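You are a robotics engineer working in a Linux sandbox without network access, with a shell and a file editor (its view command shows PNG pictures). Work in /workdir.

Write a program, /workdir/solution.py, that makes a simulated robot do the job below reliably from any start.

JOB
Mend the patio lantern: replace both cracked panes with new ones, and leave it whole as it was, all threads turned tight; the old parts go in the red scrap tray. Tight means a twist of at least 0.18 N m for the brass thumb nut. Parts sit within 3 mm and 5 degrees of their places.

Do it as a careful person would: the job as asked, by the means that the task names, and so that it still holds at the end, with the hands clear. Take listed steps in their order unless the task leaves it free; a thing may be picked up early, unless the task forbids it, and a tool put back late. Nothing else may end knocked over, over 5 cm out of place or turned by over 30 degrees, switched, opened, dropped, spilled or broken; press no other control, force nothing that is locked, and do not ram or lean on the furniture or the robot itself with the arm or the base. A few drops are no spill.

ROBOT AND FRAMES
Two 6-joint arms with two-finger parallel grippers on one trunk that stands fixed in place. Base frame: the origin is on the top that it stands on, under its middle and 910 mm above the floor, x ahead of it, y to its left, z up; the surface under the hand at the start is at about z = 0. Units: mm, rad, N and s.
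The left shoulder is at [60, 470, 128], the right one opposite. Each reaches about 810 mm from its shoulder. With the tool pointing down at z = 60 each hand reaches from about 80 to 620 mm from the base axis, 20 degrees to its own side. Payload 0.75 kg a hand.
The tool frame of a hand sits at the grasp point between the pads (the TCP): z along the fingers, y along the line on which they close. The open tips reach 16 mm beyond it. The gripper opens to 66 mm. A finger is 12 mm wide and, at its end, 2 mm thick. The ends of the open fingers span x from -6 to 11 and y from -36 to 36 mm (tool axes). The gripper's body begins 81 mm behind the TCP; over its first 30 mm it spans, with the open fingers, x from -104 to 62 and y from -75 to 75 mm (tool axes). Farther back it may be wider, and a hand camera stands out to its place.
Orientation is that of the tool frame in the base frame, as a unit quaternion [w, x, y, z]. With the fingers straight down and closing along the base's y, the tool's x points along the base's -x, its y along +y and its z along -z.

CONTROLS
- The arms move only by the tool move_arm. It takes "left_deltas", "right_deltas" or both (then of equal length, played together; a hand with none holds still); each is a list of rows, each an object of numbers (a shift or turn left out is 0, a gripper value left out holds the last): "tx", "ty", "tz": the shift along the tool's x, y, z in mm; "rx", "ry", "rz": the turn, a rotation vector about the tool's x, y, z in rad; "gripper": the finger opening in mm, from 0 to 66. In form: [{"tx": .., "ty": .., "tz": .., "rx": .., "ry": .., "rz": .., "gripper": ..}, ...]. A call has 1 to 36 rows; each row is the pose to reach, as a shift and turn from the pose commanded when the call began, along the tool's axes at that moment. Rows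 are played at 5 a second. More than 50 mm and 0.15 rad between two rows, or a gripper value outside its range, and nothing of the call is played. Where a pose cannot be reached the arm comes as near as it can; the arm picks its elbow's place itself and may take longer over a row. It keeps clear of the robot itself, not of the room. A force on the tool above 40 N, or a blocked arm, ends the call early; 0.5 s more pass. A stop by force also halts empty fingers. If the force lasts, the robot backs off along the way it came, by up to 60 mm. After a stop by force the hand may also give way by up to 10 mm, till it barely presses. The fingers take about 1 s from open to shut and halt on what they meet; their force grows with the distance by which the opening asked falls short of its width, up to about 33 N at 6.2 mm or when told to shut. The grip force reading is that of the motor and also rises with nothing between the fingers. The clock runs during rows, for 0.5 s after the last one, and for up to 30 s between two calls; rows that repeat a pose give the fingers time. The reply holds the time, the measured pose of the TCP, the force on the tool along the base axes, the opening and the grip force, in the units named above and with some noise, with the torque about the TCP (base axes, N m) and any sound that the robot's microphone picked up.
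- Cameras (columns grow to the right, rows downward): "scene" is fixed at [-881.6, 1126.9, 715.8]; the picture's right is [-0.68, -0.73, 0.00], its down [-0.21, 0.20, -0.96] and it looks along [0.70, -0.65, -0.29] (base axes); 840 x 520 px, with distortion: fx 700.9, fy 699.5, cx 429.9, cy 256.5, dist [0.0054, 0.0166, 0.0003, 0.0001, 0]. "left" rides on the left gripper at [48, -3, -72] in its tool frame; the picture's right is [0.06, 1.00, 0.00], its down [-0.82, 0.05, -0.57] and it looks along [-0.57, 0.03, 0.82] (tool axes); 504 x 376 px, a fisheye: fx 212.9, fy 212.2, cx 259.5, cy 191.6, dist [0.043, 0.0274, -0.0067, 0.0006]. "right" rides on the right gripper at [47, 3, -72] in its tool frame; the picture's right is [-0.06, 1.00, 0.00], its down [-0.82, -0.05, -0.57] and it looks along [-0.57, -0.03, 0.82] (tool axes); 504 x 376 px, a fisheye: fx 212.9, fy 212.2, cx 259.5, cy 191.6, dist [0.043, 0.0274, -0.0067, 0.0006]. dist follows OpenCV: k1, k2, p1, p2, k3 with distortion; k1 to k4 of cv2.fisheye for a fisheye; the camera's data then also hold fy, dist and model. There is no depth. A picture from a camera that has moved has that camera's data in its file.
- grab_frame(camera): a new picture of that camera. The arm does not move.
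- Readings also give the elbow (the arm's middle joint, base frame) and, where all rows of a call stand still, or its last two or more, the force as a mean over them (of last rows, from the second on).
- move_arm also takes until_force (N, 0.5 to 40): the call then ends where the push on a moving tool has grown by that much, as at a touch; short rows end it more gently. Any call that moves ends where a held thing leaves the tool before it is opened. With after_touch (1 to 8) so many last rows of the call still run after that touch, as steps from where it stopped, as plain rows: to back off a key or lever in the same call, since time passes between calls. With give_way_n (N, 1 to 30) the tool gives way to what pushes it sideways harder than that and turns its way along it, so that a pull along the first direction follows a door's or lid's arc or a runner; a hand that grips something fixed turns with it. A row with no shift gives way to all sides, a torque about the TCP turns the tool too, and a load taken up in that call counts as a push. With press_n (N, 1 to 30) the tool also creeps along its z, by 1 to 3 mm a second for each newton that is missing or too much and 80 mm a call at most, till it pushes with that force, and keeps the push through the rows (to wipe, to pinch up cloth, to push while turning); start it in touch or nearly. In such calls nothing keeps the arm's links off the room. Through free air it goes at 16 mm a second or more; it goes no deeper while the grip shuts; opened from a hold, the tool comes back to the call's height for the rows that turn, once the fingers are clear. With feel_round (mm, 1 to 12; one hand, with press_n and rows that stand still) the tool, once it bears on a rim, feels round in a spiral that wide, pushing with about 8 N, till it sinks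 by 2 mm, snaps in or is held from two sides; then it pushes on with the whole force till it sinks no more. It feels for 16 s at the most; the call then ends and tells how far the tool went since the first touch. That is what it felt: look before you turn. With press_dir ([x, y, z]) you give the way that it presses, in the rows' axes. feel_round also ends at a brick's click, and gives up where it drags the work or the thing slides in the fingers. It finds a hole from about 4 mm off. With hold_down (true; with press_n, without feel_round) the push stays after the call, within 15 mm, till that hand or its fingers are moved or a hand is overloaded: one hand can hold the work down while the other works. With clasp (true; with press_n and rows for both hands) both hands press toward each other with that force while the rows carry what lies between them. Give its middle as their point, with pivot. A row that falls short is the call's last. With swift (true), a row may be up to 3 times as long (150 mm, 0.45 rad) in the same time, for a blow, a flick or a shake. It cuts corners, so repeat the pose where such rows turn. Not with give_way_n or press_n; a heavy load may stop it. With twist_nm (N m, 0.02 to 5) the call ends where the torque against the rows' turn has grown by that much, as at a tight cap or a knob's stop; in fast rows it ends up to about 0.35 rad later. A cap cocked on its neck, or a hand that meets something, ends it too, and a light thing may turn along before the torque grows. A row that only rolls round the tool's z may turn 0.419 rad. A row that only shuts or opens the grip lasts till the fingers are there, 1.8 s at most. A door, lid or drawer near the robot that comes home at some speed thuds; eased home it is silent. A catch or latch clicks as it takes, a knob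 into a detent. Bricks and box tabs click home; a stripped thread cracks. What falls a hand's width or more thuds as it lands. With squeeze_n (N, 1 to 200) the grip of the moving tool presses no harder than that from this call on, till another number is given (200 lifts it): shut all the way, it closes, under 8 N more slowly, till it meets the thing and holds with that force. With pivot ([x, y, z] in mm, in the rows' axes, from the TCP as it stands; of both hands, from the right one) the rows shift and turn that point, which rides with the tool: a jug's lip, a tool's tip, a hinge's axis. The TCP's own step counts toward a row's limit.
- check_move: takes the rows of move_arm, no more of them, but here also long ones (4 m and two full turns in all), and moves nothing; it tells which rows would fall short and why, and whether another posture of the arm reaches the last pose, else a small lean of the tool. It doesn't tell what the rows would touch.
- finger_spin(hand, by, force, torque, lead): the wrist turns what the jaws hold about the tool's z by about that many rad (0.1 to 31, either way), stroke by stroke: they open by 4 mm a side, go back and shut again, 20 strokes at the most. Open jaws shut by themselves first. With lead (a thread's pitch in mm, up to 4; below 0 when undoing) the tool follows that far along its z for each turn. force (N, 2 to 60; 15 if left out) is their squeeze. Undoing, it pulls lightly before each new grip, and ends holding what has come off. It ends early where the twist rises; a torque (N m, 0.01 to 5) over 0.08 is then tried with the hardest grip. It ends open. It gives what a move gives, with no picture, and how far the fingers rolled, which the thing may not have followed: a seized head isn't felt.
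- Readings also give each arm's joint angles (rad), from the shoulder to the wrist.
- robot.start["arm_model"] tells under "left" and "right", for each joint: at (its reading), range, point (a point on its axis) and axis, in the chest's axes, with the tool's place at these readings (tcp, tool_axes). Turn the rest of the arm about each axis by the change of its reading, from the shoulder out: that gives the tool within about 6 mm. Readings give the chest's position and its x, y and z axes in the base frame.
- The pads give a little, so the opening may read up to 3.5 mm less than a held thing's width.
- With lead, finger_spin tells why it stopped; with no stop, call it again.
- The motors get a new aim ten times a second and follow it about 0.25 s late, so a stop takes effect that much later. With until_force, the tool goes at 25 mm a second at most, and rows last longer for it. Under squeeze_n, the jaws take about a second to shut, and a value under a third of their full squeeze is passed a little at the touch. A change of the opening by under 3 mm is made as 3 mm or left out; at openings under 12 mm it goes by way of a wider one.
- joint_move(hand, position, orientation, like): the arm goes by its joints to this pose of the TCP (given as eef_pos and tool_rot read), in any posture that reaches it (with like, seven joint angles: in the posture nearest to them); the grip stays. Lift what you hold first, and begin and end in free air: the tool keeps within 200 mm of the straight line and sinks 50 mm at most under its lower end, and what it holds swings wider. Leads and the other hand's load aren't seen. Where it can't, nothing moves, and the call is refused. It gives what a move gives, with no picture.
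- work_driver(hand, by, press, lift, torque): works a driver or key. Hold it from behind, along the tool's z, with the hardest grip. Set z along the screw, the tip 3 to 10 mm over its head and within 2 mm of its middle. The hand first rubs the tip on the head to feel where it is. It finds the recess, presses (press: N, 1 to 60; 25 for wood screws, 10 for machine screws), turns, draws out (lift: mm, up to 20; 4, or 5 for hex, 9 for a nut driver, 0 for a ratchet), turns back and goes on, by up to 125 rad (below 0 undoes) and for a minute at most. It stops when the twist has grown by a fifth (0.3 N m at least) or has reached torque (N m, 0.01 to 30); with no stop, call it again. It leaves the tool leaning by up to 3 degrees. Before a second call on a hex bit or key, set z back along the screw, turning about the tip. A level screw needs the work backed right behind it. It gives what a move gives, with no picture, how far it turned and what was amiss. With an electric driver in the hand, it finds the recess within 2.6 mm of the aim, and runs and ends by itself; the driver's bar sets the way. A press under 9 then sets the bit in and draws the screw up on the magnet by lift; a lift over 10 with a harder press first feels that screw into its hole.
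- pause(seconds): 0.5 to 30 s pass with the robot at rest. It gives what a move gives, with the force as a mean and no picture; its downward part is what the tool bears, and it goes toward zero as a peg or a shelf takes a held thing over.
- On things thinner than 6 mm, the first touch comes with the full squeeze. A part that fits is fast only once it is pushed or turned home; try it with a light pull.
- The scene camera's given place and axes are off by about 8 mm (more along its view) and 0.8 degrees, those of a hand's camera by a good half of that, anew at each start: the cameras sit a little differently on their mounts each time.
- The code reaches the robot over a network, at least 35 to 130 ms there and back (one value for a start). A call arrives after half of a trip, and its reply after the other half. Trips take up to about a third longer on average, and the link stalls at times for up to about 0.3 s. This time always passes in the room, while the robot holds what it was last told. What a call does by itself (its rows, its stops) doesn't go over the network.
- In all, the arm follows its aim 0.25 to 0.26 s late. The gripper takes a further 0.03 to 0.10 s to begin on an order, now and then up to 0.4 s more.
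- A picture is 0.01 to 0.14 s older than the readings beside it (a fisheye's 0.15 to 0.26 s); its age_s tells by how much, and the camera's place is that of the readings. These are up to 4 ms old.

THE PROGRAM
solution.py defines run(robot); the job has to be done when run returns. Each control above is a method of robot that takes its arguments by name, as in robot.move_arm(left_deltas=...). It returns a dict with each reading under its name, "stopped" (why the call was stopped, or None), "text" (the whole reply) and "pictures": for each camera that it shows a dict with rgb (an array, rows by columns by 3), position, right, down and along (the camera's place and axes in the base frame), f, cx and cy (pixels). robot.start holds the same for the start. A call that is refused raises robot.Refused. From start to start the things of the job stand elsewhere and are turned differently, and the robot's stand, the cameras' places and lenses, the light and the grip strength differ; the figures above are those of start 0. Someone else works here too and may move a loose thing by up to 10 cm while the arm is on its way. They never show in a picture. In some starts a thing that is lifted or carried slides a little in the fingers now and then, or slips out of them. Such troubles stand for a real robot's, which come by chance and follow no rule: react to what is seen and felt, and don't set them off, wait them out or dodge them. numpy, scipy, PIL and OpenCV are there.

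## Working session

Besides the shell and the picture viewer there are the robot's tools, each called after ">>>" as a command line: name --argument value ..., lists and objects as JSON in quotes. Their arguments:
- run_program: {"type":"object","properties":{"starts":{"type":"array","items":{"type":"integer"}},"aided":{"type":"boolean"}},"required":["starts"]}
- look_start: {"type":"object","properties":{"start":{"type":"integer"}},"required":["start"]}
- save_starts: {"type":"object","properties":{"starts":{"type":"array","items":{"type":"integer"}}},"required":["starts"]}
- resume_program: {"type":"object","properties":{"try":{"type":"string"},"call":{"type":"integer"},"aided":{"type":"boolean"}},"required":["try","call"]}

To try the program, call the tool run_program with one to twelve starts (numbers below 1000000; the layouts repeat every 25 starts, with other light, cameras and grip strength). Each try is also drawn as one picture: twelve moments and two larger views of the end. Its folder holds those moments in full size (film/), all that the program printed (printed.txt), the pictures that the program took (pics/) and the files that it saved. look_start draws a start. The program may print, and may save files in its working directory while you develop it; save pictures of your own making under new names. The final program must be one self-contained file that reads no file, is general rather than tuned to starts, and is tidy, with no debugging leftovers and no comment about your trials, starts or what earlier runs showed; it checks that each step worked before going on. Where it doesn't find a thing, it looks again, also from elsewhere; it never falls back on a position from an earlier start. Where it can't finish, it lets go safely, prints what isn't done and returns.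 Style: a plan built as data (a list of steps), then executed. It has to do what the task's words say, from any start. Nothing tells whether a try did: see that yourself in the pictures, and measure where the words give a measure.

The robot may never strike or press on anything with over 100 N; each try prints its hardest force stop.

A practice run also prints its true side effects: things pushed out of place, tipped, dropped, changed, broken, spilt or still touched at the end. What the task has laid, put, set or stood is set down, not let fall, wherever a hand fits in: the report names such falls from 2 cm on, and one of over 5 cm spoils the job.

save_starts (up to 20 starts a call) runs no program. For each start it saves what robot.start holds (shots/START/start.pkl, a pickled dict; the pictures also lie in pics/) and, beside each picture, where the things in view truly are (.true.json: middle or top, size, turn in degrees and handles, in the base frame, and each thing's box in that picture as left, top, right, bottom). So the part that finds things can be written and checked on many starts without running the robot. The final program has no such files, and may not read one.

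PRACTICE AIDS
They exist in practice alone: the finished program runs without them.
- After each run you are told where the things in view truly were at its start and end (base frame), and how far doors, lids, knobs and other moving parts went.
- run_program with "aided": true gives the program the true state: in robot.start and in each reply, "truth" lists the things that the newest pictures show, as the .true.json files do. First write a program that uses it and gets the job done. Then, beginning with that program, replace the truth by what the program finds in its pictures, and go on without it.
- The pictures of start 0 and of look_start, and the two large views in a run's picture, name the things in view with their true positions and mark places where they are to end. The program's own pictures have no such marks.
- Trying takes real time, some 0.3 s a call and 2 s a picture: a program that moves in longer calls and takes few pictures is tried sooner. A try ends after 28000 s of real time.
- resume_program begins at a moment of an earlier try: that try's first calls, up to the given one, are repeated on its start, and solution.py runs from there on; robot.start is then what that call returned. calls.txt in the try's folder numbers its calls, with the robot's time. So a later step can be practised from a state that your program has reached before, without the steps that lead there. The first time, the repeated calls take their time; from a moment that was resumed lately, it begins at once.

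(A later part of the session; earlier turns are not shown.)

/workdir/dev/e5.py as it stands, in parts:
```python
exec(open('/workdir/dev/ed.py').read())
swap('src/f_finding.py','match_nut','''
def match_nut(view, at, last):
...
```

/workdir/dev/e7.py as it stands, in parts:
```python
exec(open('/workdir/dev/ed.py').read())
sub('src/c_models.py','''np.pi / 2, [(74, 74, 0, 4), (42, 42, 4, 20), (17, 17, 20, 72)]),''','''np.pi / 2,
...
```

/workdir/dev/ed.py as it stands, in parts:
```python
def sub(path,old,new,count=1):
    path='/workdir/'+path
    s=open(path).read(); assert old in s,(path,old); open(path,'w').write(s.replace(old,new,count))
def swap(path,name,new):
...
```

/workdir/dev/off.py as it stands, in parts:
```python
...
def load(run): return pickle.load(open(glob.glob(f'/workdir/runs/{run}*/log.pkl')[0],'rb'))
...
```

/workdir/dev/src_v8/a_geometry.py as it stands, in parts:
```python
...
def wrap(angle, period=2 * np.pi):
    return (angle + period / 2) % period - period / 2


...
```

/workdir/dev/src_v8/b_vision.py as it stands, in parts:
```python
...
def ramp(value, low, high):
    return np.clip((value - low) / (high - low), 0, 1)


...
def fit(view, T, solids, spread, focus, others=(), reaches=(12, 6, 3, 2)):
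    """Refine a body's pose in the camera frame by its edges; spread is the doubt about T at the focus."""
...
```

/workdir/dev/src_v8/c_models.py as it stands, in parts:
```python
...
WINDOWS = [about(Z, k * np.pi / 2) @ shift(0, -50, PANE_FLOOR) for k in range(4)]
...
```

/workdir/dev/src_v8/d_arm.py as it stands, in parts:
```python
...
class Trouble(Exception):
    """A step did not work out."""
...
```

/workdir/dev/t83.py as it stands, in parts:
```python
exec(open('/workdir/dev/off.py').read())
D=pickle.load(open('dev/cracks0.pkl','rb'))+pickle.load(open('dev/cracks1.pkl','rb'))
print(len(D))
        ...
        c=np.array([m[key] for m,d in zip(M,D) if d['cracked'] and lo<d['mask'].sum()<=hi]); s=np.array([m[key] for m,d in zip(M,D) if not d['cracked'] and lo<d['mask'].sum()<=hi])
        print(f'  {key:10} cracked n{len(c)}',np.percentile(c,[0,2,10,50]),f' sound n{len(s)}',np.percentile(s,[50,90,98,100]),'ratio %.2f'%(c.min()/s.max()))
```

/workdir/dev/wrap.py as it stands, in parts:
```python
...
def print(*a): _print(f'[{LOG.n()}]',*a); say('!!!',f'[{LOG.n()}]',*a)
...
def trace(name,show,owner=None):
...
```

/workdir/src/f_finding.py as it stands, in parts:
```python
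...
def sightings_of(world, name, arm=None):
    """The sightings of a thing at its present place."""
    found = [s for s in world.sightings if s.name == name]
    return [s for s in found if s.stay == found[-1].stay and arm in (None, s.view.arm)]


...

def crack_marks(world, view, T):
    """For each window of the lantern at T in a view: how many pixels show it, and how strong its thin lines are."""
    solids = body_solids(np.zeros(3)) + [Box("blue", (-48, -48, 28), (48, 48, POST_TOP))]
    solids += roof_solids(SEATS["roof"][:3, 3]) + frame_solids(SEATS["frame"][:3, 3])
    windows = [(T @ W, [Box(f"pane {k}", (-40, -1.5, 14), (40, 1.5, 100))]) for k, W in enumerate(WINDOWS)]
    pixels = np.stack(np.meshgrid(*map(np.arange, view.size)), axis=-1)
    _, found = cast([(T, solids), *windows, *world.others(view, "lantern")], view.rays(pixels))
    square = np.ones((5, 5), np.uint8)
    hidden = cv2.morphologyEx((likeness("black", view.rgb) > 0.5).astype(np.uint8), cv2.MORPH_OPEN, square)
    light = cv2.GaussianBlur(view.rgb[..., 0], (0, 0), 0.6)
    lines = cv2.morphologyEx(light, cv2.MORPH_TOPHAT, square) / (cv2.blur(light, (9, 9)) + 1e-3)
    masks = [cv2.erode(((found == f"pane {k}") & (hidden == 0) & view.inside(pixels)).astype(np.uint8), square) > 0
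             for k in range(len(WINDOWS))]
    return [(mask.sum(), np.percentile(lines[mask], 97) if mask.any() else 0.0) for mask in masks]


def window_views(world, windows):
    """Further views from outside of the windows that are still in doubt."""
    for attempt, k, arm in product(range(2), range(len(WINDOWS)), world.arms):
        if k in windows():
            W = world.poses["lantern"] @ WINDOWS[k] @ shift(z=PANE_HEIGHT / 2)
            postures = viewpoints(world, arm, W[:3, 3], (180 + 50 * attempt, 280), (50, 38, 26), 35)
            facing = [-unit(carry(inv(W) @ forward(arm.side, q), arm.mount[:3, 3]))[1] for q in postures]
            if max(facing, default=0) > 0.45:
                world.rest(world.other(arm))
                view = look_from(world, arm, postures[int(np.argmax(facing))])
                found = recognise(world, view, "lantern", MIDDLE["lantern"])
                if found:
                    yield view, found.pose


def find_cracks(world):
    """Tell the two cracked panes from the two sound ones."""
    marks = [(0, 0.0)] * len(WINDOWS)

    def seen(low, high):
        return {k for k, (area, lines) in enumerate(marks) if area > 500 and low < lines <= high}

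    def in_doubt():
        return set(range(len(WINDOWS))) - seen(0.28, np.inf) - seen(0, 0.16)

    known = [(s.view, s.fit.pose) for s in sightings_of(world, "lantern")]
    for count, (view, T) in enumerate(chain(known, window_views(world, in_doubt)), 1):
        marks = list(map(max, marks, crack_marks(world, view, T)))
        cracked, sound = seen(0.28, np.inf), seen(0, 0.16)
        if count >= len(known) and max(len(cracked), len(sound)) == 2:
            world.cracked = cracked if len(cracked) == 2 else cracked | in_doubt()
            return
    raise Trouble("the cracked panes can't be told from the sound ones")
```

```bash
cd /workdir && cat src/j_panes.py; cat dev/wrap.py; cat dev/off.py; cat dev/t82.py
```

```text
# --------------------------------------------------------------------- panes

BOTH_WAYS = (np.eye(4), about(Z, np.pi))
NEAR_CORNER, TILT = X * PANE_HALF, 3 * DEG
MEETING = np.array([330.0, 0.0, 420.0])


def corner_first(seat, height, along, tilt=TILT):
    """A pane over its seat, tilted so that its near corner is the lowest, at this height in the lantern."""
    return seat @ shift(along, 0, height - PANE_FLOOR) @ about(Y, tilt) @ pose(-NEAR_CORNER)


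def window_seat(world, arm, L, window):
    """The place of a pane in a window; if the arm can, with the near corner at the long stud, where there is room."""
    seats = [WINDOWS[window] @ way for way in BOTH_WAYS]
    options = [[L @ P @ PANE_GRASP for P in (seat, corner_first(seat, 152, 45.3), seat @ shift(z=124))]
               for seat in seats]
    index = world.handiest(arm, options, 24, world.obstacles(("lantern",)),
                           [float(np.prod(carry(seat, NEAR_CORNER)[:2]) < 0) for seat in seats])
    if index is None:
        raise Trouble("a window of the lantern is out of reach")
    return L @ seats[index]


def block_grasp(world, arm, block, slot, skip=()):
    """The tool pose to take a new pane with, leaning in the pane's plane as little as the reach allows."""
    grasps = [block @ SLOTS[slot] @ way @ PANE_GRASP @ about(Y, lean * DEG)
              for way, lean in product(BOTH_WAYS, range(-45, 46, 5))]
    obstacles = world.obstacles(("block", *skip))
    obstacles += [(block, (60, 55, 0, 34)), (block @ SLOTS[1 - slot], (47, 5, 0, 113))]
    index = world.handiest(arm, [[T, shift(z=36) @ T] for T in grasps], 24, obstacles,
                           [20 * lean_of(T) for T in grasps])
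    return None if index is None else grasps[index]


def note_pane_fall(world, T):
    """A pane has slipped from the fingers at T: if that was in a slot or in a window, it stands there now."""
    def within(place, height):
        x, y, z = carry(inv(place), T[:3, 3])
        return max(abs(x), abs(y)) < 5 and z < height

    is_old = len(world.stocked) == len(SLOTS)
    world.stocked |= {k for k, slot in enumerate(SLOTS) if within(world.poses["block"] @ slot, 60)}
    for k in [k for k in world.empty if within(world.poses["lantern"] @ WINDOWS[k], PANE_HEIGHT + 12 * is_old)]:
        world.empty.remove(k)
        if is_old:
            world.cracked.add(k)


def pull_pane(world, window):
    """Draw a cracked pane up out of its grooves."""
    arm = world.worker
    T = approach(world, arm, "lantern", lambda L: window_seat(world, arm, L, window) @ PANE_GRASP, 50, 24,
                 carry(WINDOWS[window], Z * PANE_HEIGHT))
    seize(arm, "pane", T @ inv(PANE_GRASP))
    world.cracked.remove(window)
    world.empty.add(window)
    T = arm.tool
    arm.follow(arm.straight(T, shift(z=12) @ T, 3) + arm.straight(shift(z=12) @ T, shift(z=123) @ T, 7))


def hand_over(world, giver):
    """Hold the pane out flat, so that its weight doesn't turn it, and take its far edge with the other hand."""
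    taker = world.other(giver)
    toward = -SIDE[giver.side] * Y
    panes = [pose(MEETING - toward * PANE_HEIGHT / 2, np.c_[edge, np.cross(toward, edge), toward]) for edge in (X, -X)]
    world.rest(taker)
    first = world.handiest(giver, [[P @ inv(giver.load.pose)] for P in panes], 3, [TABLE])
    if first is None:
        raise Trouble("the hands can't meet")
    world.travel(giver, panes[first] @ inv(giver.load.pose))
    flipped = [giver.tool @ giver.load.pose @ shift(z=PANE_HEIGHT) @ about(X, np.pi) @ way for way in BOTH_WAYS]
    second = world.handiest(taker, [[P @ PANE_GRASP @ shift(z=-70)] for P in flipped], 60, [TABLE])
    if second is None:
        raise Trouble("the hands can't meet")
    T = flipped[second] @ PANE_GRASP
    world.travel(taker, T @ shift(z=-70), 60)
    for depth in (0, 20, 40):
        taker.grip(60)
        taker.line(T @ shift(z=depth), 8)
        taker.settle(T @ shift(z=depth), 1.5)
        if taker.grip(0) > PARTS["pane"].widths[0]:
            break
    seize(taker, "pane", flipped[second])
    giver.load = None
    giver.grip(60)
    giver.line(giver.tool @ shift(z=-60), 10)
    world.rest(giver)
    measure_pane(world, taker)


def laying(foot, grasp, slope):
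    """Tool poses to lay a pane down from its lower edge at foot: gripped, and then resting on the lower finger."""
    gripped = foot @ about(X, slope - np.pi / 2) @ grasp
    lower_pad = -33 * np.sign(gripped[2, 1]) * Y
    poses = [gripped]
    for angle, depth in zip(np.linspace(slope - 16 * DEG, 7.5 * DEG, 5)[1:], np.linspace(-9, 3, 5)[1:]):
        edge = carry(foot, PANE_HEIGHT * np.array([0, np.cos(angle), np.sin(angle)]))
        poses.append(pose(edge - carry(gripped, lower_pad + Z * depth)) @ gripped)
    return poses + [pose(22 * foot[:3, 1]) @ poses[-1]]


def tray_laying(world, arm, count):
    """The handiest way for an arm to lay the first or second pane in the tray, or None."""
    tray, load = world.poses["tray"], arm.load
    floor, grasp = TRAY_FLOOR + 3 * (count - 1), inv(load.pose) if load else PANE_GRASP
    options = []
    for yaw, slope, way in product(np.arange(0, 360, 15) * DEG, (45 * DEG, 55 * DEG, 65 * DEG), BOTH_WAYS):
        turn = about(Z, yaw)
        extent = np.abs(turn[:2, :2]) @ (PANE_HALF, PANE_HEIGHT / 2)
        middle = -(np.array([117, 82]) - 12 - extent) * np.clip(2 * turn[:2, 1], -1, 1)
        foot = tray @ shift(*middle, floor) @ turn @ shift(y=-PANE_HEIGHT / 2)
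        if extent[1] < 70:
            poses = laying(foot, way @ grasp, slope)
            options.append([poses[0], shift(z=45) @ poses[0], shift(z=50) @ poses[-1], *poses[1:]])
    arm.load = None
    index = world.handiest(arm, options, 66, world.obstacles(("tray",))[1:] + world.tray_rims(),
                           [-3 * lean_of(poses[0]) for poses in options])
    arm.load = load
    return None if index is None else options[index]


def lay_in_tray(world, arm, count):
    """Stand the pane's far edge on the tray's floor and let it down on the lower finger."""
    poses = tray_laying(world, arm, count)
    if poses is None:
        raise Trouble("the tray is out of reach")
    gripped, over, away, *lowering = poses
    world.travel(arm, over)
    touch_down(arm, gripped, 25, 30)
    arm.load = None
    arm.follow([arm.joints], lead=0, relax=False)
    arm.grip(66)
    stops = [arm.tool, *lowering, away]
    arm.follow([q for first, last in zip(stops, stops[1:]) for q in arm.straight(first, last, 5)])


def panes_in_tray(world, arm):
    """Look into the tray and count the panes by how much they pale its red floor."""
    locate(world, arm, "tray", here=False)
    floor = list(product(range(-110, 111, 4), range(-75, 76, 4), [TRAY_FLOOR]))
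    pixels = arm.view.project(carry(inv(arm.view.pose) @ world.poses["tray"], floor))
    rgb = arm.view.colours(pixels)
    paleness = rgb[:, 1:].mean(axis=1) / (rgb[:, 0] + 0.05)
    paleness[(likeness("black", rgb) > 0.5) | ~arm.view.inside(pixels)] = 1
    return np.digitize(paleness.mean(), (0.26, 0.42))


def scrap_pane(world, count):
    """Take a cracked pane out of the lantern and lay it in the tray, which then holds so many."""
    worker, helper = world.worker, world.other(world.worker)
    layer = next((arm for arm in (worker, helper) if tray_laying(world, arm, count)), None)
    if layer is None:
        raise Trouble("the tray is out of reach")
    if len(world.cracked) > 2 - count:
        locate(world, layer, "tray", here=False)
        world.rest(helper)
        pull_pane(world, min(world.cracked))
    if worker.load and tray_laying(world, worker, count) is None:
        hand_over(world, worker)
    layer = next((arm for arm in (helper, worker) if arm.load), layer)
    if layer.load:
        lay_in_tray(world, layer, count)
    if panes_in_tray(world, layer) < count:
        raise Trouble("the pane is not to be seen in the tray")
    world.rest(helper)


def fetch_pane(world):
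    """Take a new pane out of the block, with the working hand if that reaches it."""
    base = pose(shoulder(world.worker.side))
    slots = sorted(world.stocked, key=lambda k: apart(world.poses["block"] @ SLOTS[k], base))
    arm, slot = next(((arm, slot) for arm, slot in product((world.worker, world.other(world.worker)), slots)
                      if block_grasp(world, arm, world.poses["block"], slot) is not None), (None, None))
    if arm is None:
        raise Trouble("there is no new pane within reach")
    world.rest(world.other(arm))
    T = approach(world, arm, "block", lambda block: block_grasp(world, arm, block, slot), 50, 24,
                 carry(SLOTS[slot], Z * 26))
    pane = world.poses["block"] @ SLOTS[slot]
    seize(arm, "pane", pane @ BOTH_WAYS[int(pane[:3, 0] @ T[:3, 0] < 0)])
    world.stocked.remove(slot)
    lift(arm, 60, 34)


def regrip(world, arm):
    """Stand the pane on the table between the loosened fingers and take it anew, square and at the right height."""
    T = free_place(world, arm)
    world.travel(arm, arm.above(T, 40))
    touch_down(arm, T, 25)
    pane, arm.load = levelled(arm.tool @ arm.load.pose, Z * 0), None
    pane[2, 3] = 0
    try:
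        arm.follow([arm.joints], lead=0, relax=False)
        arm.grip(12)
        arm.line(pane @ PANE_GRASP, 5)
        arm.settle(pane @ PANE_GRASP)
    finally:
        seize(arm, "pane", pane)
    lift(arm, 50)


def pane_tint(view, T, height, along, across):
    """How bluish a view is on a level grid of points of the pane at T."""
    points = np.array([[(x, y, height) for x in along] for y in across])
    r, g, b = np.moveaxis(view.colours(view.project(carry(T, points))), -1, 0)
    return ((g + b) / 2 - r) / (r + g + b + 0.08)


def pane_ends(view, T):
    """By how much the lower and the upper edge of the pane show longer in a view than they would at T."""
    along = np.arange(28, 66, 0.25)
    table = np.median(pane_tint(view, T, 0, along[len(along) // 2:], (-16, 16)))
    tint = pane_tint(view, T, 0, along, (-0.7, 0, 0.7)).mean(axis=0) - table
    lower = along[np.argmax(np.r_[tint[:-1], 0] < max(0.3 * np.median(tint[:12]), 0.013))]
    along = np.arange(34, 54, 0.25)
    tint = ndimage.gaussian_filter(pane_tint(view, T, PANE_HEIGHT, along, np.arange(-0.75, 0.8, 0.25)), (0, 2.5))
    sideways, lengthways = np.mean(np.gradient(tint), axis=1)
    upper = along[np.argmin(lengthways + 0.45 * np.abs(sideways))]
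    return lower - PANE_HALF, upper - PANE_HALF


def measure_pane(world, arm):
    """Look at the pane in the hand against the bare table; True if it sits square and about where it should."""
    world.travel(arm, arm.above(free_place(world, arm), 120))
    lower, upper = pane_ends(arm.look(), inv(PANE_GRASP @ arm.mount))
    square = abs(upper - lower) < 2.0
    tilt = 0 if square else (upper - lower) / PANE_HEIGHT
    arm.load = as_load("pane", inv(PANE_GRASP) @ shift(lower) @ about(Y, tilt))
    return square and abs(lower) < 3.5


def square_up(world, arm, anew):
    """Make sure of how the pane sits in the hand."""
    for _ in range(4):
        if anew or np.linalg.norm(rotvec(arm.load.pose @ PANE_GRASP)) > 2 * DEG:
            regrip(world, arm)
        if measure_pane(world, arm):
            return
        anew = True
    raise Trouble("the pane doesn't sit square in the hand")


def slide_in(world, arm, seat):
    """Lower the pane into its grooves, one corner after the other; False if it doesn't go in."""
    near = carry(arm.load.pose, NEAR_CORNER)
    across = [sweep(np.r_[seat[:2, 1], 0], width) for width in (2, 3.5)]
    swings = [sweep((0, 0, 0.5 / PANE_HALF), width) for width in (2, 3.5, 5)]

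    def holding(height, along, tilt):
        return corner_first(seat, height, along, tilt) @ inv(arm.load.pose)

    arm.line(holding(153, 45.3, TILT), 4)
    for stage, searches in (((139, 45.3, TILT), across), ((138.5, 47.2, TILT), []), ((131.5, 47, TILT), swings)):
        slip = sink(arm, holding(*stage), near, searches, steer=searches is across)
        if slip is None:
            return False
        seat = slip @ seat
    for height, stride in ((120, 6), (46, 14), (20, 1.6)):
        if not descend(arm, holding(height, PANE_HALF, 0), near, stride, touch=8):
            return carry(arm.tool, near)[2] < seat[2, 3] + 6
    return False


def fit_pane(world, count):
    """Put a new pane into an empty window, so that so many are fitted."""
    def target(L):
        return corner_first(window_seat(world, arm, L, window), 151, 45.3) @ inv(arm.load.pose)

    if len(world.empty) <= 2 - count:
        return
    arm, helper, window = world.worker, world.other(world.worker), min(world.empty)
    if not arm.load and not helper.load:
        fetch_pane(world)
    if not arm.load:
        hand_over(world, helper)
    for attempt, offset in enumerate((0, 0.9, -0.9, 0, 1.8, -1.8)):
        square_up(world, arm, attempt == 3)
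        for rise in (36, 6):
            T = hover(world, arm, "lantern", target, rise, None, carry(WINDOWS[window], Z * 115))
        seat = min((world.poses["lantern"] @ WINDOWS[window] @ way for way in BOTH_WAYS),
                   key=lambda seat: -seat[:3, 0] @ T[:3, 0])
        if slide_in(world, arm, seat @ shift(y=offset)):
            world.empty.remove(window)
            let_go(arm, 55)
            return
        arm.line(corner_first(seat, 153, 45.3, 0) @ inv(arm.load.pose), 6)
    raise Trouble("a new pane doesn't go into its grooves")

# ======================================================================= development wrapper
import pickle, time, traceback
np.set_printoptions(precision=2,suppress=True,linewidth=200)
OUT=open('out.txt','w',buffering=1)
_print=print
def say(*a): _print(*a,file=OUT)
def print(*a): _print(f'[{LOG.n()}]',*a); say('!!!',f'[{LOG.n()}]',*a)
class Log:
    def __init__(s,robot): s.r=robot; s.calls=[]; s.start=robot.start; s.Refused=robot.Refused; s.calls.append(('start',{},robot.start)); s.t=robot.start.get('t',0); s.base=0
    def __getattr__(s,n):
        def f(**k):
            r=getattr(s.r,n)(**k); s.calls.append((n,k,r)); s.t=r.get('t',s.t)
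            extra=[l for l in r['text'].split('\n') if not l.startswith(('t:','left_','right_','chest','left joints','right joints','taken','stops so far'))]
            if extra: say('   #',s.n(),n,extra)
            return r
        return f
    def n(s): return len(s.calls)-1+s.base
    def save(s): pickle.dump(s.calls,open('log.pkl','wb'))
LOG=None
def trace(name,show,owner=None):
    g=globals(); f=getattr(owner,name) if owner else g[name]
    def w(*a,**k):
        t=time.process_time(); r=f(*a,**k)
        m=show(r,*a,**k)
        if m is not None: say(f'[{LOG.n()} t{LOG.t:.0f}] {name}',m,f'({time.process_time()-t:.1f}s)' if time.process_time()-t>1 else '')
        return r
    if owner: setattr(owner,name,w)
    else: g[name]=w
def P(T): return f'({T[0,3]:.1f},{T[1,3]:.1f},{T[2,3]:.1f} yaw {yaw_of(T)/DEG:.1f} tilt {tilt_of(T)/DEG:.1f})'
def TW(T): return twist(T)*[1,1,1,57.3,57.3,57.3]
def FT(a): return f"F {a.reading('contact_force')} o {a.opening}"
def TRUTH(names):
    r=LOG.calls[-1][2]
    return ' '.join(f"<{t['name']} {t['centre']} {t['yaw']} {t['tilt']}>" for t in r.get('truth',[]) if 'centre' in t and any(t['name'].endswith(n) for n in names))
TN={'lantern':['patio lantern'],'block':['block'],'tray':['tray'],'roof':['roof'],'frame':['frame'],'first nut':['nut'],'second nut':['nut']}
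trace('recognise',lambda r,w,v,n,*a,**k:f'{v.arm.side} {n} '+('NONE' if r is None else f'{P(v.pose@r.pose)} q {r.quality:.2f} n {r.count} ')+TRUTH(TN[n]))
trace('fit_mount',lambda r,s,v:f'{s} {TW(inv(MOUNT[s])@r)}')
trace('crack_marks',lambda r,*a:' '.join(f'{k}:{n}/{s:.2f}' for k,(n,s) in enumerate(r) if n>100) or None)
trace('plan_walk',lambda r,*a:str(None if r is None else [(int(np.sign(i[0])),int(np.sign(i[1])),round(i[2]/DEG)) for i in r]))
trace('pivot',lambda r,w,c,an:f'{c} {an/DEG:.0f} -> {P(w.poses["lantern"])}')
trace('approach',lambda r,w,a,n,*x,**k:f'{a.side} {n} at {P(r@DOWN)} err {TW(inv(r)@a.tool)} q {a.joints}')
trace('seize',lambda r,a,n,T:f'{a.side} {n} {FT(a)}')
trace('measure_load',lambda r,w,v:f'{r} {v.load.name} in hand {TW(v.arm.load.pose@DOWN)}')
trace('match_nut',lambda r,v,at,l:None if r[0]<0.7 else f'{v.arm.side} d {np.linalg.norm(at-v.pose[:3,3]):.0f} s {r[0]:.2f} {P(r[1])} mid {carry(r[1],Z*8.5)} '+TRUTH(['nut']))
trace('free_place',lambda r,w,a:f'{a.side} {a.load.name} {P(r@a.load.pose)} lean {lean_of(r)/DEG:.0f}')
trace('descend',lambda r,a,l,p=(0,0,0),*x,**k:f'{r} z {carry(l,p)[2]:.1f} miss {carry(a.tool,p)-carry(l,p)} bear {a.bearing:.1f} {FT(a)}')
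trace('touch_down',lambda r,a,T,*x:f'{(a.tool-T)[2,3]:.1f} at {P(a.tool@a.load.pose)}')
trace('jiggle',lambda r,a,p,m:f'{len(m)} -> {carry(a.tool,p)} bear {a.bearing:.1f}',Arm)
trace('felt_place',lambda r,T,t:f'{(r-T)[:2,3]} grip {(t[0]-T)[:2,3]} end {(t[1]-T)[:2,3]}')
trace('comes_free',lambda r,a:f'{r} {a.bearing:.1f}')
trace('pane_ends',lambda r,*a:f'{r[0]:.1f} {r[1]:.1f}')
trace('resisting_twist',lambda r,a:f'{r:.2f} q5 {a.joints[5]:.2f}')
trace('panes_in_tray',lambda r,*a:f'{r}')
trace('measure_pane',lambda r,w,a:f'{r}')
def dump(world,path):
    d={k:v for k,v in world.__dict__.items() if k not in('robot','arms','sightings')}
    d={k:(('arm',v.side) if isinstance(v,Arm) else v) for k,v in d.items()}
    arms=[{k:(tuple(v) if isinstance(v,Load) else v) for k,v in a.__dict__.items() if k not in('robot','view')} for a in world.arms]
    for a in arms: a['reply']={k:v for k,v in a['reply'].items() if k!='pictures'}
    pickle.dump((d,arms,LOG.n()),open(path,'wb'))
def undump(world,path):
    d,arms,n=pickle.load(open(path,'rb'))
    for a,s in zip(world.arms,arms):
        a.__dict__.update(s); a.load=Load(*a.load) if a.load else None
    for k,v in d.items(): setattr(world,k,[a for a in world.arms if a.side==v[1]][0] if isinstance(v,tuple) and v[:1]==('arm',) else v)
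    LOG.base=n
def steps(robot,first=0,last=99,source=None):
    w=World(robot)
    if source: undump(w,f'/workdir/runs/{source}/step{first}.pkl')
    for i,step in list(enumerate(PLAN))[first:last+1]:
        dump(w,f'step{i}.pkl'); say(f'=== STEP {i} call {LOG.n()} t {LOG.t:.0f}: {step.words}')
        if not perform(w,step): print('GAVE UP at',i); return w
        if i==0: say('misfit',calibrate(w),[a.offsets/DEG for a in w.arms],{n:P(T) for n,T in w.poses.items()})
        if i==1: say('cracked',w.cracked)
    dump(w,f'step{i+1}.pkl'); say(f'=== END call {LOG.n()} t {LOG.t:.0f}')
    return w
def run(robot):
    global LOG
    LOG=Log(robot)
    try: main(LOG)
    except Exception: say(traceback.format_exc()); print('FAILED',traceback.format_exc()[-120:])
    finally: LOG.save()
"offline harness: all of src + helpers"
import glob,pickle,sys,time
for f in sorted(glob.glob('/workdir/src/[a-z]_*.py')): exec(compile(open(f).read(),f,'exec'))
np.set_printoptions(precision=2,suppress=True,linewidth=190)
def load(run): return pickle.load(open(glob.glob(f'/workdir/runs/{run}*/log.pkl')[0],'rb'))
def P(T): return f'({T[0,3]:.1f},{T[1,3]:.1f},{T[2,3]:.1f} yaw {yaw_of(T)/DEG:.1f} tilt {tilt_of(T)/DEG:.1f})'
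class Fake:
    def __init__(s,start): s.start=start
def undump(world,path):
    d,arms,*_=pickle.load(open(path,'rb'))
    for a,s in zip(world.arms,arms):
        a.__dict__.update(s); a.load=Load(*a.load) if a.load else None
    for k,v in d.items(): setattr(world,k,[a for a in world.arms if a.side==v[1]][0] if isinstance(v,tuple) and v[:1]==('arm',) else v)
def world_of(run,name='survey.pkl',log=None):
    C=load(log or run); w=World(Fake(C[0][2])); undump(w,glob.glob(f'/workdir/runs/{run}*/{name}')[0]); return w,C
def views_of(w,C):
    last=None
    for i,(n,k,r) in enumerate(C):
        if 'left_eef_pos' in r: last=r
        if n=='grab_frame' and k['camera']!='scene':
            a=w.arms[k['camera']=='right']; keep=a.reply; a.reply=last
            v=View(r['pictures'][k['camera']]); v.arm,v.joints,v.opening,v.pose,v.tool,v.call=a,a.joints,a.opening,a.tool@a.mount,a.tool,i
            a.reply=keep; v.load=None; yield v
def draw(view,outs=(),scale=3,crop=None,extra=(),text=None):
    im=np.clip(view.rgb[...,::-1]*190,0,255).astype(np.uint8)
    im=cv2.resize(im,None,fx=scale,fy=scale,interpolation=cv2.INTER_CUBIC)
    Q=lambda p:tuple(int(v) for v in np.round(((p+0.5)*scale-0.5)*16))
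    for o,T in outs:
        e=o.misfit(T)
        for p,r in zip(view.project(carry(T,o.points)),e):
            cv2.circle(im,Q(p),20,(0,255,0) if abs(r)<0.5 else (0,255,255) if abs(r)<1 else (0,0,255),-1,cv2.LINE_AA,4)
    for p in extra: cv2.circle(im,Q(p),20,(255,0,255),-1,cv2.LINE_AA,4)
    if crop: im=im[int(crop[1]*scale):int(crop[3]*scale),int(crop[0]*scale):int(crop[2]*scale)].copy()
    if text: cv2.putText(im,str(text),(4,16),0,0.55,(0,255,255),2)
    return im
def grid(ims,cols,out='/workdir/dev/m.png'):
    ims=list(ims)
    while len(ims)%cols: ims.append(ims[0]*0)
    cv2.imwrite(out,np.vstack([np.hstack(ims[i:i+cols]) for i in range(0,len(ims),cols)]))
exec(open('/workdir/dev/off.py').read())
import os
part=int(sys.argv[1]); data=[]
runs=[os.path.basename(d) for p in ('033','035','044','047','048') for d in sorted(glob.glob(f'/workdir/runs/{p}_*'))]
for run in runs[part::2]:
    if not os.path.exists(f'/workdir/runs/{run}/step1.pkl'): continue
    w,C=world_of(run,'step1.pkl')
    if run=='048_start101': cracked,n={0,1},71
    elif not os.path.exists(f'/workdir/runs/{run}/step2.pkl'): continue
    else: d,_,n=pickle.load(open(f'/workdir/runs/{run}/step2.pkl','rb')); cracked=d['cracked']
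    for v in views_of(w,C[:n+1]):
        f=fit(v,inv(v.pose)@w.poses['lantern'],w.solids('lantern'),SURE,MIDDLE['lantern'],w.others(v,'lantern'))
        if not good(f): continue
        T=f.pose
        solids = body_solids(np.zeros(3)) + [Box("blue", (-48, -48, 28), (48, 48, POST_TOP))]
        solids += roof_solids(SEATS["roof"][:3, 3]) + frame_solids(SEATS["frame"][:3, 3])
        windows = [(T @ W, [Box(f"pane {k}", (-40, -1.5, 14), (40, 1.5, 100))]) for k, W in enumerate(WINDOWS)]
        pixels = np.stack(np.meshgrid(*map(np.arange, v.size)), axis=-1)
        _, found = cast([(T, solids), *windows, *w.others(v, "lantern")], v.rays(pixels))
        square = np.ones((5, 5), np.uint8)
        hidden = cv2.morphologyEx((likeness("black", v.rgb) > 0.5).astype(np.uint8), cv2.MORPH_OPEN, square)
        for k in range(4):
            m=cv2.erode(((found == f"pane {k}") & (hidden == 0) & v.inside(pixels)).astype(np.uint8), square) > 0
            if m.sum()>200:
                ys,xs=np.nonzero(m); s=np.s_[max(ys.min()-15,0):ys.max()+16,max(xs.min()-15,0):xs.max()+16]
                W=T@WINDOWS[k]; spot=v.project(carry(W,(0,-1.5,56)))
                data.append(dict(run=run,call=v.call,k=k,cracked=k in cracked,rgb=v.rgb[s].copy(),mask=m[s].copy(),eye=inv(W)[:3,3]))
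pickle.dump(data,open(f'/workdir/dev/cracks{part}.pkl','wb')); print(len(data))
```

```bash
cd /workdir && cat > dev/t84.py <<'EOF'
exec(open('/workdir/dev/off.py').read())
D=pickle.load(open('dev/cracks0.pkl','rb'))+pickle.load(open('dev/cracks1.pkl','rb'))
def th(l,n): return cv2.morphologyEx(l, cv2.MORPH_TOPHAT, np.ones((n,n),np.uint8))
for d in D:
    l=cv2.GaussianBlur(d['rgb'][...,0],(0,0),1.0); m=d['mask']
    d['a']=m.sum(); d['s']=th(l,7)[m].max(); d['r']=l[m].max(); t=th(l,9); d['s9']=t[m].max(); d['p']=(t*l)[m].max(); d['p7']=(th(l,7)*l)[m].max()
    d['k9']=np.sort((t*l)[m])[-10]
for key in ('s','r','s9','p','p7','k9'):
  for lo in (800,1000,1500):
    c=np.sort([d[key] for d in D if d['cracked'] and d['a']>lo]); s=np.sort([d[key] for d in D if not d['cracked'] and d['a']>lo])
    print(key,lo,len(c),c[:6],len(s),s[-6:], 'ratio %.2f'%(c[0]/s[-1]))
runs=sorted({d['run'] for d in D})
for run in runs:
    print(run,[ (max([(d['a'],round(float(d['s']),2)) for d in D if d['run']==run and d['k']==k],default=None)) for k in range(4)].__repr__().replace('np.int64',''), {d['k'] for d in D if d['run']==run and d['cracked']})
EOF
python dev/t84.py
```

```text
s 800 286 [0.27 0.27 0.29 0.29 0.29 0.3 ] 271 [0.16 0.16 0.17 0.18 0.2  0.2 ] ratio 1.34
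s 1000 263 [0.27 0.27 0.29 0.29 0.29 0.3 ] 247 [0.16 0.16 0.16 0.16 0.17 0.18] ratio 1.51
s 1500 203 [0.27 0.27 0.29 0.29 0.29 0.3 ] 178 [0.14 0.14 0.14 0.16 0.16 0.16] ratio 1.63
r 800 286 [0.82 0.86 0.87 0.88 0.9  0.9 ] 271 [0.67 0.69 0.7  0.71 0.72 0.73] ratio 1.13
r 1000 263 [0.82 0.88 0.9  0.9  0.92 0.93] 247 [0.67 0.67 0.67 0.67 0.69 0.7 ] ratio 1.17
r 1500 203 [0.9  0.9  0.93 0.94 0.95 0.96] 178 [0.65 0.65 0.66 0.67 0.67 0.7 ] ratio 1.28
s9 800 286 [0.34 0.39 0.41 0.41 0.41 0.41] 271 [0.23 0.23 0.25 0.26 0.28 0.28] ratio 1.19
s9 1000 263 [0.34 0.39 0.41 0.41 0.41 0.41] 247 [0.21 0.22 0.22 0.23 0.23 0.28] ratio 1.20
s9 1500 203 [0.34 0.39 0.41 0.41 0.41 0.43] 178 [0.21 0.21 0.21 0.21 0.23 0.28] ratio 1.20
p 800 286 [0.3  0.34 0.38 0.38 0.39 0.39] 271 [0.15 0.15 0.18 0.18 0.19 0.2 ] ratio 1.53
p 1000 263 [0.3  0.34 0.38 0.39 0.39 0.4 ] 247 [0.13 0.13 0.14 0.15 0.15 0.18] ratio 1.68
p 1500 203 [0.3  0.34 0.38 0.39 0.4  0.41] 178 [0.11 0.12 0.12 0.13 0.15 0.18] ratio 1.68
p7 800 286 [0.24 0.25 0.25 0.27 0.27 0.27] 271 [0.1  0.11 0.11 0.12 0.14 0.14] ratio 1.73
p7 1000 263 [0.24 0.25 0.25 0.27 0.27 0.27] 247 [0.09 0.09 0.09 0.1  0.11 0.12] ratio 1.97
p7 1500 203 [0.24 0.25 0.25 0.27 0.27 0.27] 178 [0.08 0.08 0.08 0.09 0.09 0.1 ] ratio 2.29
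k9 800 286 [0.16 0.27 0.27 0.29 0.3  0.3 ] 271 [0.1  0.1  0.12 0.17 0.17 0.17] ratio 0.91
k9 1000 263 [0.16 0.27 0.3  0.3  0.31 0.31] 247 [0.08 0.09 0.1  0.1  0.1  0.12] ratio 1.34
k9 1500 203 [0.27 0.33 0.35 0.35 0.37 0.38] 178 [0.07 0.07 0.07 0.08 0.1  0.1 ] ratio 2.68
033_start31 [((3552), 0.05), None, ((2135), 0.47), ((2990), 0.43)] {2, 3}
033_start35 [((2804), 0.47), ((3529), 0.41), None, ((3448), 0.07)] {0, 1}
033_start42 [((3173), 0.36), ((3376), 0.43), ((3432), 0.04), None] {0, 1}
033_start44 [((3241), 0.43), ((8369), 0.38), ((794), 0.14), ((422), 0.14)] {0, 1}
033_start45 [((3133), 0.37), ((2471), 0.41), None, ((2784), 0.08)] {0, 1}
033_start46 [((2970), 0.06), ((2614), 0.09), ((3023), 0.36), None] {2}
033_start47 [((3585), 0.27), ((3087), 0.43), None, ((2248), 0.04)] {0, 1}
033_start48 [((710), 0.49), ((2941), 0.38), ((789), 0.17), ((3273), 0.08)] {0, 1}
033_start49 [((2532), 0.45), ((3053), 0.4), None, ((2321), 0.12)] {0, 1}
035_start50 [((2685), 0.08), ((3076), 0.06), ((810), 0.54), ((617), 0.44)] {2, 3}
035_start51 [((2450), 0.49), ((3492), 0.34), None, ((3489), 0.05)] {0, 1}
035_start52 [((2863), 0.14), None, ((2572), 0.39), ((3459), 0.42)] {2, 3}
035_start53 [None, ((3468), 0.33), ((3476), 0.05), ((4058), 0.06)] {1}
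035_start54 [((1826), 0.39), ((3695), 0.31), ((3287), 0.04), ((2387), 0.08)] {0, 1}
035_start55 [((3706), 0.42), ((4408), 0.42), ((3029), 0.07), ((1593), 0.12)] {0, 1}
035_start56 [((3750), 0.04), None, ((3176), 0.32), ((2976), 0.44)] {2, 3}
035_start57 [((3578), 0.05), ((1385), 0.08), None, ((3521), 0.32)] {3}
035_start58 [((3374), 0.07), ((3501), 0.08), ((1610), 0.51), None] {2}
035_start59 [((3529), 0.46), ((2916), 0.5), ((3527), 0.12), None] {0, 1}
035_start60 [((2851), 0.46), ((3752), 0.39), None, ((3025), 0.06)] {0, 1}
035_start61 [((2894), 0.08), ((2146), 0.11), None, ((1282), 0.46)] {3}
044_start62 [((3110), 0.39), ((2625), 0.47), ((3596), 0.07), ((1985), 0.14)] {0, 1}
044_start63 [((3949), 0.3), ((3140), 0.49), None, ((2001), 0.1)] {0, 1}
044_start64 [((3717), 0.07), ((3339), 0.08), None, ((2853), 0.35)] {3}
044_start65 [((1505), 0.5), ((3124), 0.4), None, ((3217), 0.06)] {0, 1}
044_start66 [((3770), 0.38), ((3134), 0.42), None, ((3578), 0.11)] {0, 1}
044_start67 [((3200), 0.35), ((3640), 0.39), ((3332), 0.06), None] {0, 1}
044_start68 [((3122), 0.06), ((2835), 0.07), ((1141), 0.47), None] {2}
044_start69 [((3072), 0.4), ((2901), 0.39), ((894), 0.1), ((429), 0.11)] {0, 1}
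044_start70 [((3119), 0.35), ((2524), 0.44), None, ((3014), 0.07)] {0, 1}
044_start71 [((2922), 0.08), ((2690), 0.14), ((3028), 0.34), None] {2}
044_start72 [((1380), 0.48), ((3103), 0.44), None, ((2710), 0.07)] {0, 1}
047_start75 [((2852), 0.08), ((2940), 0.1), ((854), 0.37), ((698), 0.56)] {2, 3}
047_start76 [((3337), 0.34), ((3396), 0.39), None, ((2086), 0.06)] {0, 1}
047_start77 [((2974), 0.11), None, ((2547), 0.29), ((3524), 0.36)] {2, 3}
047_start78 [((3562), 0.08), ((3828), 0.06), None, ((3391), 0.34)] {3}
047_start79 [None, ((2443), 0.44), ((3279), 0.06), ((2727), 0.07)] {1}
047_start80 [((3560), 0.41), ((4234), 0.32), ((2809), 0.13), ((1744), 0.16)] {0, 1}
047_start81 [((3441), 0.05), None, ((3779), 0.29), ((7127), 0.32)] {2, 3}
047_start82 [((3191), 0.12), ((2147), 0.1), None, ((3365), 0.43)] {3}
047_start84 [((3583), 0.39), ((2849), 0.51), ((3433), 0.06), None] {0, 1}
047_start85 [((3030), 0.43), ((2953), 0.41), None, ((3388), 0.1)] {0, 1}
047_start86 [((3148), 0.05), ((2286), 0.1), None, ((1332), 0.47)] {3}
048_start100 [((2665), 0.1), ((2714), 0.08), ((639), 0.44), ((504), 0.51)] {2, 3}
048_start101 [((3618), 0.38), ((3299), 0.35), None, ((1397), 0.06)] {0, 1}
048_start102 [((2942), 0.06), ((918), 0.15), ((2620), 0.27), ((3851), 0.32)] {2, 3}
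048_start103 [((1408), 0.39), ((3456), 0.32), ((3454), 0.04), ((3898), 0.07)] {0, 1}
048_start104 [((1756), 0.49), ((4205), 0.39), ((3282), 0.06), ((2324), 0.09)] {0, 1}
048_start105 [((3517), 0.37), ((4411), 0.41), ((2990), 0.06), ((1560), 0.1)] {0, 1}
048_start106 [((3398), 0.06), None, ((3373), 0.42), ((4794), 0.43)] {2, 3}
048_start107 [((1484), 0.18), ((2442), 0.09), None, ((3345), 0.37)] {3}
048_start108 [((3199), 0.05), ((3198), 0.08), ((1572), 0.46), ((2087), 0.37)] {2, 3}
048_start109 [((3206), 0.45), ((2737), 0.66), ((3287), 0.08), None] {0, 1}
048_start73 [((365), 0.21), ((2872), 0.43), ((1004), 0.17), ((3197), 0.09)] {0, 1}
048_start83 [((3122), 0.06), ((3248), 0.07), ((2824), 0.49), None] {2}
```

```bash
cd /workdir && cat > dev/t85.py <<'EOF'
exec(open('/workdir/dev/off.py').read())
D=pickle.load(open('dev/cracks0.pkl','rb'))+pickle.load(open('dev/cracks1.pkl','rb'))
def th(l,n): return cv2.morphologyEx(l, cv2.MORPH_TOPHAT, np.ones((n,n),np.uint8))
for d in D:
    l=cv2.GaussianBlur(d['rgb'][...,0],(0,0),1.0); m=d['mask']
    d['a']=m.sum(); d['s']=(th(l,7)*l)[m].max()
for lo,hi in ((200,350),(350,500),(500,650),(650,800),(800,1000),(1000,1e9)):
    c=np.sort([d['s'] for d in D if d['cracked'] and hi>=d['a']>lo]); s=np.sort([d['s'] for d in D if not d['cracked'] and hi>=d['a']>lo])
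    print(lo,hi,len(c),c[:8],len(s),s[-8:])
runs=sorted({d['run'] for d in D})
for run in runs:
    ev=np.zeros(4)
    for d in D:
        if d['run']==run: ev[d['k']]+=ramp(d['a'],400,1200)*np.clip(np.log(d['s']/0.18),-0.7,0.7)
    print(run,ev, {d['k'] for d in D if d['run']==run and d['cracked']}, 'OK' if max((ev>0.45).sum(),(ev<-0.45).sum())==2 else '--')
EOF
python dev/t85.py
```

```text
200 350 32 [0.07 0.07 0.07 0.07 0.08 0.09 0.1  0.1 ] 21 [0.05 0.06 0.06 0.06 0.06 0.08 0.08 0.21]
350 500 29 [0.07 0.07 0.08 0.09 0.13 0.13 0.14 0.25] 51 [0.1  0.1  0.11 0.11 0.13 0.14 0.2  0.21]
500 650 25 [0.3  0.3  0.31 0.35 0.35 0.37 0.37 0.39] 31 [0.09 0.1  0.11 0.11 0.13 0.13 0.19 0.28]
650 800 20 [0.32 0.34 0.36 0.39 0.44 0.46 0.48 0.48] 28 [0.08 0.08 0.08 0.09 0.1  0.14 0.17 0.17]
800 1000 23 [0.34 0.37 0.38 0.39 0.42 0.42 0.44 0.47] 24 [0.05 0.06 0.06 0.08 0.08 0.11 0.14 0.14]
1000 1000000000.0 263 [0.24 0.25 0.25 0.27 0.27 0.27 0.27 0.28] 247 [0.08 0.09 0.09 0.09 0.09 0.1  0.11 0.12]
033_start31 [-3.    0.    1.23  1.34] {2, 3} OK
033_start35 [ 2.55  2.12  0.   -3.45] {0, 1} OK
033_start42 [ 2.1   1.4  -2.93  0.  ] {0, 1} OK
033_start44 [ 2.38  1.45 -0.87 -0.04] {0, 1} OK
033_start45 [ 2.1   2.53  0.   -2.48] {0, 1} OK
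033_start46 [-4.45 -0.7   2.24  0.  ] {2} OK
033_start47 [ 0.42  4.44  0.   -2.71] {0, 1} --
033_start48 [ 0.27  2.53 -0.32 -3.2 ] {0, 1} --
033_start49 [ 0.7   3.25  0.   -2.07] {0, 1} OK
035_start50 [-2.16 -2.28  0.88  0.29] {2, 3} OK
035_start51 [ 1.4   3.09  0.   -2.33] {0, 1} OK
035_start52 [-3.02  0.    1.95  1.4 ] {2, 3} OK
035_start53 [ 0.    1.88 -1.57 -4.12] {1} OK
035_start54 [ 0.7   2.27 -1.22 -1.4 ] {0, 1} OK
035_start55 [ 3.93  1.4  -1.19 -0.79] {0, 1} OK
035_start56 [-3.69  0.    2.08  1.61] {2, 3} OK
035_start57 [-2.1  -0.7   0.    2.88] {3} OK
035_start58 [-1.4 -0.7  1.4  0. ] {2} OK
035_start59 [ 3.36  2.1  -3.14  0.  ] {0, 1} OK
035_start60 [ 1.53  2.91  0.   -2.7 ] {0, 1} OK
035_start61 [-2.8  -2.66  0.    0.7 ] {3} OK
044_start62 [ 1.52  0.7  -4.29 -1.4 ] {0, 1} OK
044_start63 [ 2.21  3.06  0.   -1.84] {0, 1} OK
044_start64 [-2.79 -1.98  0.    3.64] {3} OK
044_start65 [ 0.69  3.6   0.   -5.96] {0, 1} OK
044_start66 [ 1.91  2.21  0.   -3.51] {0, 1} OK
044_start67 [ 2.07  1.4  -2.92  0.  ] {0, 1} OK
044_start68 [-4.9  -1.32  1.11  0.  ] {2} OK
044_start69 [ 3.72  1.25 -0.96 -0.03] {0, 1} OK
044_start70 [ 3.58  2.41  0.   -1.27] {0, 1} OK
044_start71 [-4.47 -2.1   2.29  0.  ] {2} OK
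044_start72 [ 0.78  4.42  0.   -4.19] {0, 1} OK
047_start75 [-2.81 -2.66  0.7   0.39] {2, 3} OK
047_start76 [ 1.37  2.44  0.   -1.57] {0, 1} OK
047_start77 [-3.03  0.    1.49  1.4 ] {2, 3} OK
047_start78 [-1.51 -5.23  0.    1.85] {3} OK
047_start79 [ 0.    4.   -2.11 -1.4 ] {1} OK
047_start80 [ 4.05  0.95 -2.64 -1.26] {0, 1} OK
047_start81 [-2.97  0.    1.64  4.9 ] {2, 3} OK
047_start82 [-0.7  -2.1   0.    3.45] {3} OK
047_start84 [ 4.32  1.4  -3.82  0.  ] {0, 1} OK
047_start85 [ 1.39  2.88  0.   -2.98] {0, 1} OK
047_start86 [-2.84 -2.7   0.    1.4 ] {3} OK
048_start100 [-2.62 -0.85  0.21  0.09] {2, 3} OK
048_start101 [ 3.5   3.59  0.   -0.79] {0, 1} OK
048_start102 [-3.37 -0.45  1.4   1.27] {2, 3} OK
048_start103 [ 0.7   1.89 -1.59 -3.23] {0, 1} OK
048_start104 [ 0.7   2.78 -1.79 -1.41] {0, 1} OK
048_start105 [ 3.84  1.19 -1.98 -0.75] {0, 1} OK
048_start106 [-3.01  0.    1.34  2.82] {2, 3} OK
048_start107 [-0.4  -0.7   0.    3.34] {3} --
048_start108 [-1.88 -2.1   2.1   0.7 ] {2, 3} OK
048_start109 [ 3.61  0.7  -3.11  0.  ] {0, 1} OK
048_start73 [ 0.    2.63 -0.4  -4.52] {0, 1} --
048_start83 [-2.58 -2.17  2.8   0.  ] {2} OK
```

```bash
cd /workdir && cat > /tmp/e.py <<'EOF'
exec(open('/workdir/dev/ed.py').read())
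f='src/f_finding.py'
sub(f,'''def crack_marks(world, view, T):
    """For each window of the lantern at T in a view: how many pixels show it, and how strong its thin lines are."""''',
'''def crack_signs(world, view, T):
    """For each window of the lantern at T, how much its bright thin lines in a view speak for a crack or against."""''')
sub(f,'''    light = cv2.GaussianBlur(view.rgb[..., 0], (0, 0), 0.6)
    lines = cv2.morphologyEx(light, cv2.MORPH_TOPHAT, square) / (cv2.blur(light, (9, 9)) + 1e-3)
''','''    light = cv2.GaussianBlur(view.rgb[..., 0], (0, 0), 1.0)
    lines = light * cv2.morphologyEx(light, cv2.MORPH_TOPHAT, np.ones((7, 7), np.uint8))
''')
sub(f,'''    return [(mask.sum(), np.percentile(lines[mask], 97) if mask.any() else 0.0) for mask in masks]''',
'''    return [ramp(mask.sum(), 500, 1000) * np.log(np.clip(lines[mask].max(initial=0) / 0.18, 0.5, 2)) for mask in masks]''')
sub(f,'''def window_views(world, windows):
    """Further views from outside of the windows that are still in doubt."""''','''def window_views(world, in_doubt):
    """Further views from outside of the windows that are still in doubt."""''')
sub(f,"        if k in windows():","        if in_doubt(k):")
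swap(f,'find_cracks','''
def find_cracks(world):
    """Tell the two cracked panes from the two sound ones."""
    signs, known = np.zeros(len(WINDOWS)), [(s.view, s.fit.pose) for s in sightings_of(world, "lantern")]
    for count, (view, T) in enumerate(chain(known, window_views(world, lambda k: abs(signs[k]) < 0.6)), 1):
        signs += crack_signs(world, view, T)
        order = np.argsort(signs).tolist()
        if count >= len(known) and signs[order[2]] - signs[order[1]] > 0.28:
            world.cracked = set(order[2:])
            return
    raise Trouble("the cracked panes can't be told from the sound ones")
''')
sub('dev/wrap.py',"""trace('crack_marks',lambda r,*a:' '.join(f'{k}:{n}/{s:.2f}' for k,(n,s) in enumerate(r) if n>100) or None)""","""trace('crack_signs',lambda r,*a:f'{np.array(r)}')""")
EOF
python /tmp/e.py && sh dev/mk.sh dev/full.py && python -c "import solution" && rm -f out.txt
```

```text
(no output)
```

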